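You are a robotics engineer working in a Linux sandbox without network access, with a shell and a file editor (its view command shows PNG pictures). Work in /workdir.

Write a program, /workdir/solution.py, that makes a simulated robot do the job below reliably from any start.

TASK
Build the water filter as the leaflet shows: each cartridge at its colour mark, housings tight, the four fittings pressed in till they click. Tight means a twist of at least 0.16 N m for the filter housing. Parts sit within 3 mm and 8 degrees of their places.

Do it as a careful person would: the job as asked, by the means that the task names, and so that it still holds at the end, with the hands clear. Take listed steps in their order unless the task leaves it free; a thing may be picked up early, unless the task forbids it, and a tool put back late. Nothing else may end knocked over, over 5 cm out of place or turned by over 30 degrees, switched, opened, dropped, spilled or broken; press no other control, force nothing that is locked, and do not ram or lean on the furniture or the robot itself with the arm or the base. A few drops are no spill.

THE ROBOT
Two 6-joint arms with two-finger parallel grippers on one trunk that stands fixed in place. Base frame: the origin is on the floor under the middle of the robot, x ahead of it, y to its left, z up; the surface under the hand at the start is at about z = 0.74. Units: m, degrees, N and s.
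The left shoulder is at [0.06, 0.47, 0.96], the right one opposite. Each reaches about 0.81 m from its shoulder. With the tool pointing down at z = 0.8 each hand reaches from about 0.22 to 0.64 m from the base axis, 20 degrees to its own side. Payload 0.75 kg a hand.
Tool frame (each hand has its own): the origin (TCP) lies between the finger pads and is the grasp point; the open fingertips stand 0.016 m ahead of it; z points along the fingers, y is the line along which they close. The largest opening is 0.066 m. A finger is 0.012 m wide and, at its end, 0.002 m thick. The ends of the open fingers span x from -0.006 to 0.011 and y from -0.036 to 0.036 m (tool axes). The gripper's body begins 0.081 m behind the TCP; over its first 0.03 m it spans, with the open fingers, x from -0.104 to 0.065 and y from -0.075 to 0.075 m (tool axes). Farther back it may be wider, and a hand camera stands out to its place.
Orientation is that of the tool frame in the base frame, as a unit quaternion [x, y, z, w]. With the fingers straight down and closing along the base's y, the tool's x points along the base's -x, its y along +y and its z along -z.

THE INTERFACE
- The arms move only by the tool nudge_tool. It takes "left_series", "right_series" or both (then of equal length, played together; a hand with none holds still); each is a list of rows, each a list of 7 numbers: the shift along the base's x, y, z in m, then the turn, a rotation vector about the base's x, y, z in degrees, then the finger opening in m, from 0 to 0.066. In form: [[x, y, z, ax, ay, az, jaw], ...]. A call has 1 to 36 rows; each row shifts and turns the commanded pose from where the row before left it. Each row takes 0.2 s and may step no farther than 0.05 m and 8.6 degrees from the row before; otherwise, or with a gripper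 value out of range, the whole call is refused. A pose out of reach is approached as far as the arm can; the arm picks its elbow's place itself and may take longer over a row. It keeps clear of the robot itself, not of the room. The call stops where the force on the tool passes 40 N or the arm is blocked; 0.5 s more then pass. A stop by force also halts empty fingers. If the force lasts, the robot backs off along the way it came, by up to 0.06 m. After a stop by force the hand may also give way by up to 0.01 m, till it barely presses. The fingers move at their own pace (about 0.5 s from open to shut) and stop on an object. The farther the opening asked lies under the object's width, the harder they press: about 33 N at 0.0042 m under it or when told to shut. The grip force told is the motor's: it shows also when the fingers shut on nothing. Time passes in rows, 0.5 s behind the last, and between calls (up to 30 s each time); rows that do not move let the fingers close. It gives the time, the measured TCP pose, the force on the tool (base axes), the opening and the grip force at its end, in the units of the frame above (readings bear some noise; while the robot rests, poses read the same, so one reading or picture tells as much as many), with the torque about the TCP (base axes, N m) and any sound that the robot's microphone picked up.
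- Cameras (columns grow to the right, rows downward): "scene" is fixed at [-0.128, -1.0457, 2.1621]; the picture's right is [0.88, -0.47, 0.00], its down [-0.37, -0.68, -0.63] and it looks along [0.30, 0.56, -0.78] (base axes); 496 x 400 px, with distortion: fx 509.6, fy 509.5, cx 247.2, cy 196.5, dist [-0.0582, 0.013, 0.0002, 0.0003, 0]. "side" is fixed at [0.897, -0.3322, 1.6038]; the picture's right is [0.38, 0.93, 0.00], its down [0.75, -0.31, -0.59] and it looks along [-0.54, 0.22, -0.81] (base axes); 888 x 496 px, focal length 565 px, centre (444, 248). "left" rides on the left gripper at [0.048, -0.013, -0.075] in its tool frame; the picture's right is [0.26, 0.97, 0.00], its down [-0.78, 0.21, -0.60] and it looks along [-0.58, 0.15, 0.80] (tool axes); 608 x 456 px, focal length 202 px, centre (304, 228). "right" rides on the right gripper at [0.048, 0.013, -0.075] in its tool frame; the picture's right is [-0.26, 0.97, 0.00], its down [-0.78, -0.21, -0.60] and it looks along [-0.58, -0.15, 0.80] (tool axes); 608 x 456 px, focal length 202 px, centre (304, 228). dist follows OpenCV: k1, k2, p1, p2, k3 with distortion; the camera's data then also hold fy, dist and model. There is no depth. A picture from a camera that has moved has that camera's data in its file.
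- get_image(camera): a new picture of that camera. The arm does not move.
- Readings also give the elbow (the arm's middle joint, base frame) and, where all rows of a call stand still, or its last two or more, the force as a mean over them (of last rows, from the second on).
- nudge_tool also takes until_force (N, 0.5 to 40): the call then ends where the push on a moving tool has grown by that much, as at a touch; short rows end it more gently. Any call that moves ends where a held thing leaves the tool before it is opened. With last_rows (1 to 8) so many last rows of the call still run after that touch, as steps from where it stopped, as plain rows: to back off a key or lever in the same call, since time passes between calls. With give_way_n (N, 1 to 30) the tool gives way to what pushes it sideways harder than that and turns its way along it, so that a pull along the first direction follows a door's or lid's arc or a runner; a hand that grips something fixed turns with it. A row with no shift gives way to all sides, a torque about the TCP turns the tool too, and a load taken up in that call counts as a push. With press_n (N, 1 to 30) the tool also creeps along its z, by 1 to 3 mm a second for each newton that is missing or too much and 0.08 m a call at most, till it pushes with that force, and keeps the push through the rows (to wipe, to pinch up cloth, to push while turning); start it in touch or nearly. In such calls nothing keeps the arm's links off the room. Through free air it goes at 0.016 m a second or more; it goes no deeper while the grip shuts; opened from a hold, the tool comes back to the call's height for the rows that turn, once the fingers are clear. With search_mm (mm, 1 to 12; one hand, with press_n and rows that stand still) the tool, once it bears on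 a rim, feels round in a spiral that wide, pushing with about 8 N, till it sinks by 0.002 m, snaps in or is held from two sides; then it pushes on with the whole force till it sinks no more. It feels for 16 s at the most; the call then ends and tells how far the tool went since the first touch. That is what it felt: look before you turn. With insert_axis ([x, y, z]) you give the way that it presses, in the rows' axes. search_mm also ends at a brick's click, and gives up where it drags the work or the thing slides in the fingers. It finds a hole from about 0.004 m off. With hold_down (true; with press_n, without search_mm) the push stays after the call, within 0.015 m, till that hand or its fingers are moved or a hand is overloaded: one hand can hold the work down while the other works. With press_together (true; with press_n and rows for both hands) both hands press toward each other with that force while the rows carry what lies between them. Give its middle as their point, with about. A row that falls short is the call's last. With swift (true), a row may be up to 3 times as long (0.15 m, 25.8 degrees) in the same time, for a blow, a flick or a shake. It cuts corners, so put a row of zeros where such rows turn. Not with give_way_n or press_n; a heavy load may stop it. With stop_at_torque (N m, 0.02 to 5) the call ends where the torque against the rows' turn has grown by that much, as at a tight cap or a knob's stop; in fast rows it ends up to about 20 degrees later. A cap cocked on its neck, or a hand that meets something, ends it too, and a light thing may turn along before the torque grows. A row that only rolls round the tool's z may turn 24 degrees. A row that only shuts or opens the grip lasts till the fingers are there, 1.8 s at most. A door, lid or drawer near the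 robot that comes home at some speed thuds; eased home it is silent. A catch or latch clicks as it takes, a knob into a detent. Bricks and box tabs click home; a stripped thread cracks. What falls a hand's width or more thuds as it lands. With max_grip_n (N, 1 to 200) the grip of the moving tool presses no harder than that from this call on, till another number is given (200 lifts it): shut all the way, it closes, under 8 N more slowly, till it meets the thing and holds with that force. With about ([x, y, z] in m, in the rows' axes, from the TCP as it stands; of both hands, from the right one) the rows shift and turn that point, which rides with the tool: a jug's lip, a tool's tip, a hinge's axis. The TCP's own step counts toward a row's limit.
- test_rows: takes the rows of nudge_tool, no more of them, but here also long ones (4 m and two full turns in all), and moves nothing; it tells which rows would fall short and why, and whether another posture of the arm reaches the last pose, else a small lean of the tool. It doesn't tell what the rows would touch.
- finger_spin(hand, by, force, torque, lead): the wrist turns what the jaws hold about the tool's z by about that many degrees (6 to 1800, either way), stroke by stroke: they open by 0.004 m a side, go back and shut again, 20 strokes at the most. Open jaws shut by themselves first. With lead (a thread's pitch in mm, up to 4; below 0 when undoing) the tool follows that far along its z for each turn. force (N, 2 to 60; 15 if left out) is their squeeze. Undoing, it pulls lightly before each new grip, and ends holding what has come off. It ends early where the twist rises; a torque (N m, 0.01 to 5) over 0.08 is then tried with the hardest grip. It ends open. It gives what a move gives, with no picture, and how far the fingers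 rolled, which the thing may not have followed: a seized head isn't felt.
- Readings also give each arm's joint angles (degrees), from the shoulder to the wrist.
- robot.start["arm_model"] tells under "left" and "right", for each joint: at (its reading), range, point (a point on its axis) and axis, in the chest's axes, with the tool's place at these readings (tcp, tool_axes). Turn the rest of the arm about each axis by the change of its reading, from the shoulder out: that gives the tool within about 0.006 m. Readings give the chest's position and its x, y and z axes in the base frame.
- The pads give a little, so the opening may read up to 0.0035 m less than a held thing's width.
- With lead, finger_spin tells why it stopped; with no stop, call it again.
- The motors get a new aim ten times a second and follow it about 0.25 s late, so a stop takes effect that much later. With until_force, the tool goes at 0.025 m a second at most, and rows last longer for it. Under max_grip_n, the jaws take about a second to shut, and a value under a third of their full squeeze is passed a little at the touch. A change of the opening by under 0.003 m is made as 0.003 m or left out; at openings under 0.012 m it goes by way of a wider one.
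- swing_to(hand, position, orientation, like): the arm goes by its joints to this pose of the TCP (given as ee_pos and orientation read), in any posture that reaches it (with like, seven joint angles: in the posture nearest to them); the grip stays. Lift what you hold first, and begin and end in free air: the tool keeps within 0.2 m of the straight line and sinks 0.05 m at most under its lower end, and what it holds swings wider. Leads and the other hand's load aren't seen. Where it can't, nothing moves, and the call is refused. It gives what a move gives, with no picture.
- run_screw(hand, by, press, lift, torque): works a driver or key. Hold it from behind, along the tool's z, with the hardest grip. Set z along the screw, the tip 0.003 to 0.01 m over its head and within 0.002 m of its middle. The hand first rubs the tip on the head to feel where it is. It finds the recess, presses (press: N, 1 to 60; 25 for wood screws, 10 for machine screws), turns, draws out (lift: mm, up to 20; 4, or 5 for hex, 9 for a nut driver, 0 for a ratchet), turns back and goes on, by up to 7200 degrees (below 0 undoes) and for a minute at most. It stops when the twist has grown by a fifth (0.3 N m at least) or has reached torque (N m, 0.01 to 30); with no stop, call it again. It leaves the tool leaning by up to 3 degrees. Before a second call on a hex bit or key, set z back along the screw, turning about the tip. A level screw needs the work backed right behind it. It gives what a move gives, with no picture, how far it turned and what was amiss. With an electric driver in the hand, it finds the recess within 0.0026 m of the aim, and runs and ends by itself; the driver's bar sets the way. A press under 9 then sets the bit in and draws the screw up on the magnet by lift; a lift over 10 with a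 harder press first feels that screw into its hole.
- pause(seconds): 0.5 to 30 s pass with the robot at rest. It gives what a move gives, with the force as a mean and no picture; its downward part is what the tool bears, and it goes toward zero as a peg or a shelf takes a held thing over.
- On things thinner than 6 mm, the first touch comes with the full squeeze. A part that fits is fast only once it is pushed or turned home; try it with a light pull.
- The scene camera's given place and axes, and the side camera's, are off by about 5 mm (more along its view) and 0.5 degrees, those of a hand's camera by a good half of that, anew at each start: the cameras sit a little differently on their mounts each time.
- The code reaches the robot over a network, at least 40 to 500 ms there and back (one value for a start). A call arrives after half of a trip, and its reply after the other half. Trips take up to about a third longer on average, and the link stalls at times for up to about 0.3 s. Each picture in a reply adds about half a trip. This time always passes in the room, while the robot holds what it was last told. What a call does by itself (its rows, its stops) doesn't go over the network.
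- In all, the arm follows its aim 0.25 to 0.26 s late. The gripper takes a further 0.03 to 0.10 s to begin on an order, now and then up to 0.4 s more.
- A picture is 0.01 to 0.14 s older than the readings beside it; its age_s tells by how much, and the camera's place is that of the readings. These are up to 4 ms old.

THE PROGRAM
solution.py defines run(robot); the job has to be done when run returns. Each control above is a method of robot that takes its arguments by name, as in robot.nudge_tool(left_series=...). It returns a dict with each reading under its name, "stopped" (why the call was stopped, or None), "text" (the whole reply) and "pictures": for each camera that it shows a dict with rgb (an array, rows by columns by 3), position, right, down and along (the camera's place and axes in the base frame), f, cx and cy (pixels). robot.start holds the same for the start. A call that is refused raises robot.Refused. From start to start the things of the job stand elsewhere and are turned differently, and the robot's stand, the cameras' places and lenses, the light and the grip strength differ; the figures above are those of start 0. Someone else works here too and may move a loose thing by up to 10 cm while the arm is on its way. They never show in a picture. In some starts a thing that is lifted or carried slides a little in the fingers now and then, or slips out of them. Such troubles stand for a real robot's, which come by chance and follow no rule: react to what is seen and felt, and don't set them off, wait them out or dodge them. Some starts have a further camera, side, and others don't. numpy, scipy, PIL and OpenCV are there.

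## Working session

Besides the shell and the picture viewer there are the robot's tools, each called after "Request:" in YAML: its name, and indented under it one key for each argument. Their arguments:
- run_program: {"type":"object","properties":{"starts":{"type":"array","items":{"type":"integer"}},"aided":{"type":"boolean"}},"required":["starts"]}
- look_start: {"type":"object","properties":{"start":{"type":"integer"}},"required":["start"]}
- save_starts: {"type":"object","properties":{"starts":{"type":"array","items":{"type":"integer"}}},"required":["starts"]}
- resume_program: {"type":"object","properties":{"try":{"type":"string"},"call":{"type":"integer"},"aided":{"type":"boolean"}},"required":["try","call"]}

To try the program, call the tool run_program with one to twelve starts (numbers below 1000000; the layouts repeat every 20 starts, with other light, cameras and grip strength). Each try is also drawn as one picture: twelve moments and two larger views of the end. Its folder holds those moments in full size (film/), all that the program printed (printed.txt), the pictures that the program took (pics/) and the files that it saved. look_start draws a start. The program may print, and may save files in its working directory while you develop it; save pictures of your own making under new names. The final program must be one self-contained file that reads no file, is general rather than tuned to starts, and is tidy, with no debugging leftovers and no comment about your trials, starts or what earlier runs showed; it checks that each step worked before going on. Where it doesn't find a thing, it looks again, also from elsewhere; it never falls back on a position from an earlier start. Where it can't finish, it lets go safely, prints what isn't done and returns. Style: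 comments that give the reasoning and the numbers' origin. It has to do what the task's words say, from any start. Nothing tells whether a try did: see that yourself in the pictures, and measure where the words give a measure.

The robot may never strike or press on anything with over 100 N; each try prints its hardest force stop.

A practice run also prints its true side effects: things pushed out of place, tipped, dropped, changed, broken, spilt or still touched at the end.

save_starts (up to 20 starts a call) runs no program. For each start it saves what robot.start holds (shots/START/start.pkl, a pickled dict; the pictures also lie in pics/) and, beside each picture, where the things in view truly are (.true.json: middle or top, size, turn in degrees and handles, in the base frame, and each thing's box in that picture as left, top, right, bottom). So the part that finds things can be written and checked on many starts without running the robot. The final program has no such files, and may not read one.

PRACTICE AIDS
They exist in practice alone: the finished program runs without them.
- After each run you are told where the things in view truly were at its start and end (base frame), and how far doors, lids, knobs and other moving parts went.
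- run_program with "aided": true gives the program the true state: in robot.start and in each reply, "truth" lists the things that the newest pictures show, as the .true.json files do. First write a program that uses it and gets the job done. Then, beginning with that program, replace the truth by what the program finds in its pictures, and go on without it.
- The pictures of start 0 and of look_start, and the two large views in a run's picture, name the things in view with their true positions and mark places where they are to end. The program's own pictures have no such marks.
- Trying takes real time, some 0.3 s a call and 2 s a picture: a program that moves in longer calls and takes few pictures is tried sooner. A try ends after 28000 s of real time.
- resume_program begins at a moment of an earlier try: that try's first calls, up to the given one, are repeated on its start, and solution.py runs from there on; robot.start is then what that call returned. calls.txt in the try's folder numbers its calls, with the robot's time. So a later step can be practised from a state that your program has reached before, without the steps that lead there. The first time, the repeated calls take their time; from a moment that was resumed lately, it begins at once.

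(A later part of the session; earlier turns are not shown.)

```bash
cd /workdir && wc -l src/*.py && cat src/a_base.py src/b_view.py src/c_shapes.py
```

```text
   145 src/a_base.py
   207 src/b_view.py
   145 src/c_shapes.py
   214 src/d_parts.py
   277 src/e_arm.py
   186 src/f_plan.py
   277 src/g_sight.py
   119 src/h_skills.py
   338 src/i_job.py
  1908 total
from functools import cached_property
from itertools import chain, islice, product

import cv2
import numpy as np
from scipy.linalg import block_diag
from scipy.ndimage import gaussian_filter1d
from scipy.sparse.csgraph import dijkstra
from scipy.spatial import ConvexHull
from scipy.spatial.transform import Rotation


class Trouble(Exception):
    """A step did not work."""


# ------------------------------------------------------------------ geometry
# Lengths are in mm, angles in radians, poses are 4 x 4 matrices (or stacks of them).
DEG = np.pi / 180
X, Y, Z = np.eye(3)


def dot(a, b):
    return np.einsum('...i,...i', a, b)


def norm(v):
    return np.sqrt(dot(v, v))


def unit(v):
    return v / np.maximum(norm(v), 1e-12)[..., None]


def wrap(angle):
    return (angle + np.pi) % (2 * np.pi) - np.pi


def shift(p):
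    p = np.asarray(p, float)
    pose = np.tile(np.eye(4), p.shape[:-1] + (1, 1))
    pose[..., :3, 3] = p
    return pose


def turn(axis, angle=1.0):
    """Rotation by the vector axis * angle."""
    v = np.asarray(angle, float)[..., None] * np.asarray(axis, float)
    pose = shift(np.zeros_like(v))
    pose[..., :3, :3] = Rotation.from_rotvec(v.reshape(-1, 3)).as_matrix().reshape(v.shape + (3,))
    return pose


def invert(pose):
    out = pose.copy()
    out[..., :3, :3] = np.swapaxes(pose[..., :3, :3], -1, -2)
    out[..., :3, 3] = -np.einsum('...ji,...j->...i', pose[..., :3, :3], pose[..., :3, 3])
    return out


def place(pose):
    return pose[..., :3, 3]


def spin(pose, vectors):
    return vectors @ np.swapaxes(pose[..., :3, :3], -1, -2)


def carry(pose, points):
    return spin(pose, points) + (place(pose)[..., None, :] if np.ndim(points) > 1 else place(pose))


def difference(to, start):
    """Shift and rotation vector, in the outer axes, that take one pose to another."""
    rotation = to[..., :3, :3] @ np.swapaxes(start[..., :3, :3], -1, -2)
    return np.concatenate([place(to) - place(start), Rotation.from_matrix(rotation).as_rotvec()], -1)


def moved(pose, step):
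    """The inverse of difference."""
    step = np.asarray(step, float)
    return shift(place(pose) + step[..., :3]) @ turn(step[..., 3:]) @ shift(-place(pose)) @ pose


def about(point, axis, angle):
    return shift(point) @ turn(axis, angle) @ shift(-np.asarray(point, float))


def between(a, b, count):
    """Poses along the straight way from a (left out) to b."""
    return moved(a, np.linspace(0, 1, count + 1)[1:, None] * difference(b, a))


def axes(x, y, z, origin=(0, 0, 0)):
    pose = shift(origin)
    u, _, v = np.linalg.svd(np.array([x, y, z], float).T)
    pose[:3, :3] = u @ v
    return pose


# ---------------------------------------------------------------- kinematics
# From robot.start["arm_model"]: waist, shoulder, elbow, then a roll-pitch-roll wrist.
UPPER_ARM, FOREARM, HAND = np.array([59.6, 0, 300]), 300.0, 199.75
# Joint ranges that are used: short of the stops, of a straight elbow (11 degrees) and of a straight wrist.
LOW = np.array([-150, -95, 24, -160, 10, -168]) * DEG
HIGH = np.array([150, 66, 165, 160, 120, 168]) * DEG
# About how far the hand moves per radian of each joint.
LEVERS = np.array([600, 600, 450, 170, 220, 100])


def links(q):
    """Elbow, wrist and tool poses in the shoulder's frame."""
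    q = np.moveaxis(np.asarray(q, float), -1, 0)
    elbow = turn(Z, q[0]) @ turn(Y, q[1]) @ shift(UPPER_ARM) @ turn(Y, q[2])
    wrist = elbow @ shift(FOREARM * Z) @ turn(Z, q[3]) @ turn(Y, q[4])
    return elbow, wrist, wrist @ turn(Z, q[5]) @ shift(HAND * Z)


def forward(q):
    return links(q)[2]


def inverse(tool):
    """Joints for a tool pose in the shoulder's frame (elbow up, wrist pitch positive); NaN out of reach."""
    wrist = place(tool) - HAND * tool[..., :3, 2]
    reach, upper, crank = norm(wrist), norm(UPPER_ARM), np.arctan2(UPPER_ARM[0], UPPER_ARM[2])
    far = reach > upper + FOREARM
    q0 = np.arctan2(wrist[..., 1], wrist[..., 0])
    q1 = (np.arctan2(norm(wrist[..., :2]), wrist[..., 2]) - crank
          - np.arccos(np.clip((upper ** 2 + reach ** 2 - FOREARM ** 2) / (2 * upper * reach), -1, 1)))
    q2 = np.arccos(np.clip((reach ** 2 - upper ** 2 - FOREARM ** 2) / (2 * upper * FOREARM), -1, 1)) + crank
    m = turn(Y, -q1 - q2) @ turn(Z, -q0) @ tool
    q = np.stack([q0, q1, q2, np.arctan2(m[..., 1, 2], m[..., 0, 2]), np.arccos(np.clip(m[..., 2, 2], -1, 1)),
                  np.arctan2(m[..., 2, 1], -m[..., 2, 0])], -1)
    return np.where(far[..., None], np.nan, q)


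def jacobian(q):
    """The tool's shift and turn (rows) per radian of each joint (columns)."""
    return difference(forward(q + 1e-6 * np.eye(6)), forward(q)).T / 1e-6


def slack(q):
    """How far the joints are inside their ranges; below zero outside."""
    return np.nan_to_num(np.minimum(q - LOW, HIGH - q).min(-1), nan=-1.0)
# -------------------------------------------------------------------- vision
# Along a ray from a surface, the distances at which it is tested for running into something.
RAY = np.array([1.5, 3, 5, 8, 12, 17, 23, 31, 41, 54, 70, 90, 115])


class View:
    """A picture and the pose of its camera (x right, y down, z along the view)."""

    def __init__(self, picture, pose):
        self.pose = pose
        self.image = picture['rgb'].astype(np.float32) / 255
        self.size = np.array(self.image.shape[1::-1])
        self.focal = np.array([picture['f'], picture.get('fy', picture['f'])])
        self.centre = np.array([picture['cx'], picture['cy']]) - 0.5      # pixel indices count from their middles
        self.dist = np.array(picture.get('dist', np.zeros(5)), float)
        self.fingers = np.zeros((0, 3)), np.zeros(0)                    # balls that stand in the view
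        self.tints = self.backdrop = None

    @property
    def eye(self):
        return place(self.pose)

    def move(self, pose):
        """Gives the camera another pose; the fingers go with it."""
        self.fingers = carry(pose @ invert(self.pose), self.fingers[0]), self.fingers[1]
        self.pose = pose

    def project(self, points):
        x, y, z = np.tensordot(self.pose[:3, :3].T, points - self.eye, (1, -1))
        scale = 1 / np.maximum(z, 1e-3)
        if self.dist.any():
            r2 = np.minimum((x * x + y * y) * scale ** 2, 2)
            scale = scale * (1 + r2 * (self.dist[0] + r2 * self.dist[1]))
        return np.stack([x * scale * self.focal[0] + self.centre[0], y * scale * self.focal[1] + self.centre[1]], -1)

    def rays(self, pixels):
        bent = flat = (pixels - self.centre) / self.focal
        for _ in range(3):
            r2 = np.minimum(dot(flat, flat), 2)[..., None]
            flat = bent / (1 + r2 * (self.dist[0] + r2 * self.dist[1]))
        return unit(np.concatenate([flat, np.ones_like(flat[..., :1])], -1) @ self.pose[:3, :3].T)

    def at_height(self, pixels, z):
        rays = self.rays(pixels)
        return self.eye + rays * ((z - self.eye[2]) / np.minimum(rays[..., 2], -1e-3))[..., None]

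    def shows(self, points, border=3):
        pixels = self.project(points)
        return ((pixels > border) & (pixels < self.size - 1 - border)).all(-1)

    def sees(self, points, world=None, without=()):
        """Which points are in the picture and not behind the fingers or another thing."""
        centres, radii = self.fingers
        reach, rays = norm(points - self.eye), unit(points - self.eye)
        depth = np.minimum(rays @ (centres - self.eye).T, reach[..., None])
        passing = dot(centres - self.eye, centres - self.eye) - depth * (2 * rays @ (centres - self.eye).T - depth)
        seen = self.shows(points) & (passing > (radii + 2) ** 2).all(-1)
        if world:
            steps = np.minimum(RAY[2:], reach[seen, None])[..., None]
            seen[seen] = world.distance(points[seen, None] - rays[seen, None] * steps, 0, without, 0.1).min(1) > -1
        return seen

    def across(self, points, along, outward):
        """Pixels of edge points, their outward normals, and how far they move along these per mm."""
        pixels = self.project(points)
        slope = np.stack([(self.project(points + 0.1 * axis) - pixels) / 0.1 for axis in (X, Y, Z)], -1)
        tangent = unit(np.einsum('nij,nj->ni', slope, along))
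        normal = tangent[:, ::-1] * [-1, 1]
        gain = np.einsum('ni,nij->nj', normal, slope)
        sign = np.where(dot(gain, outward) < 0, -1, 1)[:, None]
        return pixels, normal * sign, gain * sign


def camera_pose(picture):
    return axes(picture['right'], picture['down'], picture['along'], np.array(picture['position']) * 1000)


def sample(image, pixels):
    flat = np.clip(pixels, -10, 5000).astype(np.float32).reshape(-1, pixels.shape[-2], 2)
    values = cv2.remap(image, flat, None, cv2.INTER_LINEAR, borderMode=cv2.BORDER_REPLICATE)
    return values.reshape(pixels.shape[:-1] + image.shape[2:])


def profiles(image, pixels, normal, span):
    """Values along each normal, in half pixels, averaged over three pixels along the edge."""
    steps = np.arange(-span, span + 0.25, 0.5)
    line = pixels[:, None] + steps[:, None] * normal[:, None]
    side = normal[:, None, ::-1] * [-1, 1]
    return steps, sum(sample(image, line + k * side) for k in (-1, 0, 1)) / 3


def peaks(steps, strength, gate=1.0):
    """Places and weights (0 to 1) of each row's four best maxima. A strength of 1 is a clear edge; a gate weighs them."""
    middle = strength[:, 1:-1]
    value = np.where((middle > strength[:, :-2]) & (middle >= strength[:, 2:]), np.maximum(middle, 0), 0)
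    weight = np.clip(value - 0.3, 0, 1) * (gate + 0 * strength)[:, 1:-1]
    row, best = np.arange(len(value))[:, None], np.argsort(-weight ** 2 * value, axis=1)[:, :4]
    a, b, c = (strength[row, best + k] for k in range(3))
    where = steps[best + 1] + 0.5 * np.clip(0.5 * (a - c) / np.minimum(a - 2 * b + c, -1e-9), -1, 1)
    value = value[row, best]
    return where, weight[row, best] * np.sqrt(np.minimum(value / np.maximum(value[:, :1], 1e-9), 1))


def align(found, weight, jacobian, mean, spread, widths, tries=0):
    """The step x for which jacobian @ x best meets one of the edges found for each point.

    The prior is N(mean, spread). Matches are soft and narrow down through widths (pixels); with tries, the
    best of so many random draws from the prior are followed too. Gives score, x, information and matches.
    """
    firm, starts = np.linalg.inv(spread), [np.zeros_like(mean)]
    if tries:
        draws = mean + np.random.default_rng(0).standard_normal((tries, len(mean))) @ np.linalg.cholesky(spread).T
        some = slice(None, None, 1 + len(found) // 150)
        miss = (draws @ jacobian[some].T)[:, :, None] - found[some]
        starts += list(draws[np.argsort(-(weight[some] * np.exp(-0.5 * (miss / widths[0]) ** 2)).max(2).sum(1))[:6]])
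    results = []
    for x in starts:
        for width in np.repeat(widths, 2):
            match = weight * np.exp(-0.5 * ((found - (jacobian @ x)[:, None]) / width) ** 2)
            share = match / (match.sum(1, keepdims=True) + 0.15) / width ** 2
            information = (jacobian.T * share.sum(1)) @ jacobian
            x = np.linalg.solve(information + firm, jacobian.T @ dot(share, found) + firm @ mean)
        results.append((match.max(1).sum() - 0.5 * (x - mean) @ firm @ (x - mean), x, information, match.max(1)))
    return max(results, key=lambda result: result[0])


def circle(centre, radius, count):
    """Points, tangents and outward directions of a level circle."""
    angle = (np.arange(count) + 0.5) / count * 2 * np.pi
    out = np.stack([np.cos(angle), np.sin(angle), 0 * angle], -1)
    return np.array(centre) + radius * out, np.cross(Z, out), out


def outline(low, high, radius, z, spacing):
    """The same for a level rectangle with round corners."""
    middle, half = (np.array(low) + high) / 2, (np.array(high) - low) / 2 - radius
    corners = np.c_[middle + half * [[1, 1], [-1, 1], [-1, -1], [1, -1]], [z] * 4]
    points, outs = [], []
    for k, (a, b) in enumerate(zip(corners, np.roll(corners, -1, 0))):
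        arc, side = int(radius * 1.6 / spacing), int(norm(b - a) / spacing)
        angle = np.r_[k + (np.arange(arc) + 0.5) / max(arc, 1), [k + 1] * side] * np.pi / 2
        outs.append(np.stack([np.cos(angle), np.sin(angle), 0 * angle], -1))
        points.append(a + np.r_[[0] * arc, (np.arange(side) + 0.5) / side][:, None] * (b - a) + radius * outs[-1])
    return np.vstack(points), np.cross(Z, np.vstack(outs)), np.vstack(outs)


# ----------------------------------------------------------- the fixed things
# The work frame has the board's axes and its origin on the board under the middle seal. The figures were
# measured by bundle adjustment of hand-camera pictures. The manifold stands loose: its figures are in its own
# frame, which is the work frame till it slips.
TABLE = -11.0
BOARD = (-38.9, -416.1), (248.5, 415.2)
MANIFOLD, DECK = ((109.0, -165.2), (236.2, 164.3)), 31.4
PIVOT = np.array([172.6, 0, 0])                                        # the manifold's middle
NECKS = [np.array([189.2, 27.75 + k * 88.0, 0]) for k in (1, 0, -1)]
NECK_TOP = 53.3
SOCKETS = {'elbow': (129.2, 71.8), 'meter': (129.2, -16.3), 'spout': (203.4, -132.5), 'wheel': (141.1, -132.4)}
LEAFLET = 423.0, 302.0, 28.7 * DEG                                     # width, height, and how far it leans back
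SEALS = [np.array([0, k * 88.0, 0]) for k in (1, 0, -1)]


def landmarks():
    """Edges of the fixed things: points, tangents, outward directions, and the colour step across each.

    Facing is 1 for an edge that shows only on the camera's side, -1 only on the far side, 0 for any. The last
    column tells the manifold's edges from the board's.
    """
    grey = np.ones(3) / 3
    edges = [(outline(*BOARD, 0, 0, 12), np.array([1, -0.5, -0.3]) / 0.04, 0),
             (outline(*MANIFOLD, 24.5, DECK, 5.5), np.array([-0.3, 0, -0.7]) / 0.05, 0)]
    for neck in NECKS:
        edges += [(circle(neck + NECK_TOP * Z, 19.8, 20), grey / 0.03, 0),
                  (circle(neck + 56.3 * Z, 5.8, 8), -grey / 0.03, 0),
                  (circle(neck + DECK * Z, 23.0, 16), grey / 0.03, 1)]
    for name, top, radius, hole in (('elbow', 47.6, 9.1, 4.1), ('meter', 47.6, 9.1, 4.1), ('spout', 47.0, 10.5, 5.6)):
        edges += [(circle((*SOCKETS[name], top), hole, 10), grey / 0.03, 0),
                  (circle((*SOCKETS[name], top), radius, 14), grey / 0.03, -1),
                  (circle((*SOCKETS[name], DECK), radius, 14), grey / 0.03, 1)]
    columns = [(*edge, np.tile(step, (len(edge[0]), 1)), np.full(len(edge[0]), facing), np.full(len(edge[0]), k > 0))
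               for k, (edge, step, facing) in enumerate(edges)]
    return [np.concatenate(column) for column in zip(*columns)]


LANDMARKS = landmarks()


def register(view, world, spread, stages):
    """Moves the view's camera, and the manifold, till the landmarks fit. Gives the information and the share that fit."""
    step, facing, loose = LANDMARKS[3:]
    prior, slip, spread = view.pose, world.slip, block_diag(spread, world.slip_spread)
    for span, widths, tries in stages:
        points, along, outward = (np.where(loose[:, None], move(world.manifold, column), column)
                                  for move, column in zip((carry, spin, spin), LANDMARKS))
        use = view.sees(points, world) & ((facing == 0) | (facing * dot(unit(view.eye - points), outward) > 0.05))
        if use.sum() < 20:
            return np.zeros((9, 9)), 0.0
        pixels, normal, gain = view.across(points[use], along[use], outward[use])
        steps, colours = profiles(view.image, pixels, normal, span)
        found, weight = peaks(steps, 2 * gaussian_filter1d(dot(colours, step[use, None]), 1.5, axis=1, order=1))
        lever = np.cross(points[use] - carry(world.manifold, PIVOT), gain)
        jacobian = np.c_[-gain, -np.cross(points[use] - view.eye, gain), loose[use, None] * np.c_[gain[:, :2], lever[:, 2]]]
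        mean = np.r_[difference(prior, view.pose), slip - world.slip]
        _, x, information, matched = align(found, weight, jacobian, mean, spread, widths, tries)
        view.move(moved(view.pose, x[:6]))
        world.slide(world.slip + x[6:])
    # Neighbouring edge points share their errors, so they count for half.
    return information / 2, matched.mean()
# -------------------------------------------------------------------- shapes
# A tint is (log red/green, log blue/green, log brightness) in a picture that is balanced so that the board reads
# GREEN. Means and spreads are from sample pictures under varied light. Chrome mirrors whatever is round it.
GREEN = np.array([0.39, 0.50, 0.36])
TINTS = {'board': ((-0.23, -0.31, -0.95), (0.035, 0.045, 0.35)), 'wood': ((0.19, -0.33, -0.5), (0.05, 0.07, 0.35)),
         'white': ((0.02, -0.08, -0.35), (0.035, 0.07, 0.33)), 'black': ((-0.01, -0.11, -1.75), (0.06, 0.08, 0.45)),
         'orange': ((0.51, -0.84, -0.95), (0.10, 0.16, 0.38)), 'blue': ((-0.42, 0.45, -0.85), (0.13, 0.13, 0.40)),
         'collar': ((-0.16, 0.06, -0.6), (0.06, 0.065, 0.35)), 'clear': ((-0.06, -0.11, -0.6), (0.09, 0.08, 0.27)),
         'brass': ((0.15, -0.8, -1.1), (0.2, 0.22, 0.5)), 'chrome': ((-0.08, -0.22, -0.8), (0.17, 0.14, 0.5)),
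         'dial': ((0.0, -0.08, -0.2), (0.09, 0.09, 0.22))}
COLOURS = list(TINTS)
TELLING = np.array([{'chrome': 0.35, 'clear': 0.6}.get(colour, 1) for colour in COLOURS])
MEANS, SPREADS = np.array(list(TINTS.values()), np.float32).transpose(1, 0, 2)
DIRECTIONS = unit(np.array([p for p in np.ndindex(5, 5, 5) if {0, 4} & set(p)]) - 2.0)
SPOTS = 40


class Piece:
    """A body of revolution with a convex profile: (radius, height) pairs, counter-clockwise."""

    def __init__(self, colour, profile, pose=np.eye(4), sector=(0, 360)):
        self.colour, self.pose, self.sector = COLOURS.index(colour), pose, np.array(sector) * DEG
        self.corners = np.array(profile, float)
        self.sides = np.roll(self.corners, -1, 0) - self.corners
        self.normals = unit(self.sides[:, ::-1] * [1, -1])
        self.real = 2 * self.corners[:, 0] + self.sides[:, 0] > 0            # not the axis itself
        self.paint = np.ptp(self.corners[:, 1]) < 0.5
        self.hull = place(pose) + np.vstack([self.revolve(corner, np.arange(12) * np.pi / 6) for corner in self.corners])

    def distance(self, points):
        local = (points - place(self.pose)) @ self.pose[:3, :3]
        radius = np.hypot(local[..., 0], local[..., 1])
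        distance = np.full(radius.shape, -np.inf)
        for normal, corner in zip(self.normals[self.real], self.corners[self.real]):
            np.maximum(distance, normal[0] * radius + (normal[1] * local[..., 2] - normal @ corner), out=distance)
        return distance

    def revolve(self, pair, angles):
        """A vector given in the profile's plane, at these angles round the axis."""
        return spin(self.pose, np.stack([pair[0] * np.cos(angles), pair[0] * np.sin(angles), pair[1] + 0 * angles], -1))

    def edges(self):
        """What can become an outline: points, tangents, and the normals of the two faces that meet there."""
        for k, (corner, side, normal) in enumerate(zip(self.corners, self.sides, self.normals)):
            angles = np.linspace(*self.sector, int(np.ptp(self.sector) * np.sqrt(corner[0]) * 1.5), endpoint=False)
            if not self.paint or normal[1] > 0.5 or self.normals[k - 1, 1] > 0.5:
                yield (self.revolve(corner, angles), self.revolve((1, 0), angles + np.pi / 2),
                       self.revolve(self.normals[k - 1], angles), self.revolve(normal, angles))
            count = int(abs(side[1]) / 3 * self.real[k])
            angles = np.arange(48) * np.pi / 24
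            for share in (np.arange(count) + 0.5) / max(count, 1):
                yield (self.revolve(corner + share * side, angles), self.revolve(unit(side), angles),
                       self.revolve(normal, angles - np.pi / 48), self.revolve(normal, angles + np.pi / 48))

    def skin(self, spacing):
        """Points on the surface, with their normals scaled by the area that each stands for."""
        for corner, side, normal in zip(self.corners[self.real], self.sides[self.real], self.normals[self.real]):
            rings = int(norm(side) / spacing) + 1
            for k in range(rings):
                point = corner + (k + 0.5) / rings * side
                count = int(np.ptp(self.sector) * point[0] / spacing) + 3
                angles = self.sector[0] + (np.arange(count) + 0.25 + k % 2 / 2) / count * np.ptp(self.sector)
                area = np.ptp(self.sector) * point[0] / count * norm(side) / rings
                yield self.revolve(point, angles), self.revolve(normal, angles) * area


def disc(colour, radius, bottom, top, chamfers=(0, 0), bore=0, **more):
    low, high = chamfers
    profile = [(bore, bottom), (radius - low, bottom), (radius, bottom + low), (radius, top - high),
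               (radius - high, top), (bore, top)]
    return Piece(colour, list(dict.fromkeys(profile)), **more)


def bend(colour, radius, points):
    """A tube through points (x, z) of the x-z plane."""
    return [disc(colour, radius, -0.5, np.hypot(x1 - x0, z1 - z0) + 0.5,
                 pose=shift((x0, 0, z0)) @ turn(Y, np.arctan2(x1 - x0, z1 - z0)))
            for (x0, z0), (x1, z1) in zip(points, points[1:])]


class Shape:
    """A rigid thing made of pieces. A part's z is its axis, and its origin is the end that goes in first."""

    def __init__(self, pieces, spacing=5.0):
        self.pieces = pieces
        self.solid = [piece for piece in pieces if not piece.paint]
        self.opaque = [piece for piece in self.solid if COLOURS[piece.colour] != 'clear']

        def gather(samples):
            rows = [(row[0] + place(piece.pose), *row[1:], np.full(len(row[0]), piece.colour),
                     np.full(len(row[0]), piece.paint)) for piece in pieces for row in samples(piece)]
            return [np.concatenate(column) for column in zip(*rows)]

        self.edges = gather(Piece.edges)
        points, _, first, second = self.edges[:4]
        self.rims = ((np.maximum(np.abs(first[:, 2]), np.abs(second[:, 2])) > 0.99) & (norm(points[:, :2]) > 7)
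                     & (self.distance(points + unit(first + second)) > 0.3))
        self.feet = self.edges[0][ConvexHull(self.edges[0]).vertices]
        low, high = self.edges[0].min(0), self.edges[0].max(0)
        self.middle, self.height = (low + high) / 2, high[2]
        self.radius = norm(self.edges[0] - self.middle).max()
        points, normals, colours, paint = gather(lambda piece: piece.skin(spacing))
        bare = self.distance(points + unit(normals)) > 0.5
        for piece in pieces:
            if piece.paint and np.ptp(piece.sector) > 6:
                bare &= paint | (piece.distance(points) > 0.5)
        self.skin, self.colours, normals = points[bare], colours[bare], normals[bare]
        # The area that each skin point shows towards each direction.
        rays = self.skin[:, None] + DIRECTIONS[:, None, None] * RAY[:, None]
        self.shown = np.maximum(DIRECTIONS @ normals.T, 0) * (self.distance(rays, self.opaque).min(-1) > 0)

    def distance(self, points, pieces=None):
        """A lower bound of the distance from the surface; below zero inside."""
        return np.min([piece.distance(points) for piece in pieces or self.solid], axis=0)

    def outline(self, eye, creases=False):
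        """Points, tangents, outward directions and inner colours of the outline as seen from the eye.

        A crease, where two faces in view meet at the rim of an end face, has the colour -1.
        """
        points, along, first, second, colours, paint = self.edges
        sight = unit(eye - points)
        a, b = dot(first, sight), dot(second, sight)
        crease = creases & ~paint & self.rims & (np.minimum(a, b) > 0.15)
        use = np.where(paint, sight[:, 2] > 0.2, a * b < 0) | crease
        hidden = self.distance(points[use, None] + sight[use, None] * RAY[:, None], self.opaque).min(1) < -0.15
        backed = self.distance(points[use] - sight[use] * 1.5) < -0.15
        use[use] = ~hidden & ((paint | crease)[use] | ~backed)
        outward = first + second
        outward[paint, 2] = 0
        return points[use], along[use], outward[use], np.where(crease, -1, colours)[use]

    @cached_property
    def probes(self):
        """For each direction, spots spread evenly over what is seen from there and a halo round it, with colours."""
        points, colours = [], []
        for direction, shown in zip(DIRECTIONS, self.shown):
            inner = np.searchsorted(np.cumsum(shown), (np.arange(SPOTS) + 0.5) / SPOTS * shown.sum())
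            edge, _, outward, colour = self.outline(self.middle + 500 * direction)
            halo = edge + 3.5 * unit(outward - (outward @ direction)[:, None] * direction)
            free = np.nonzero(self.distance(halo[:, None] + np.arange(-90, 90, 3)[:, None] * direction).min(1) > 1)[0]
            outer = free[np.linspace(0, len(free) - 1, SPOTS // 2).astype(int)]
            points.append(np.r_[self.skin[inner], halo[outer]])
            colours.append(np.r_[self.colours[inner], colour[outer]])
        return np.array(points), np.array(colours)
```

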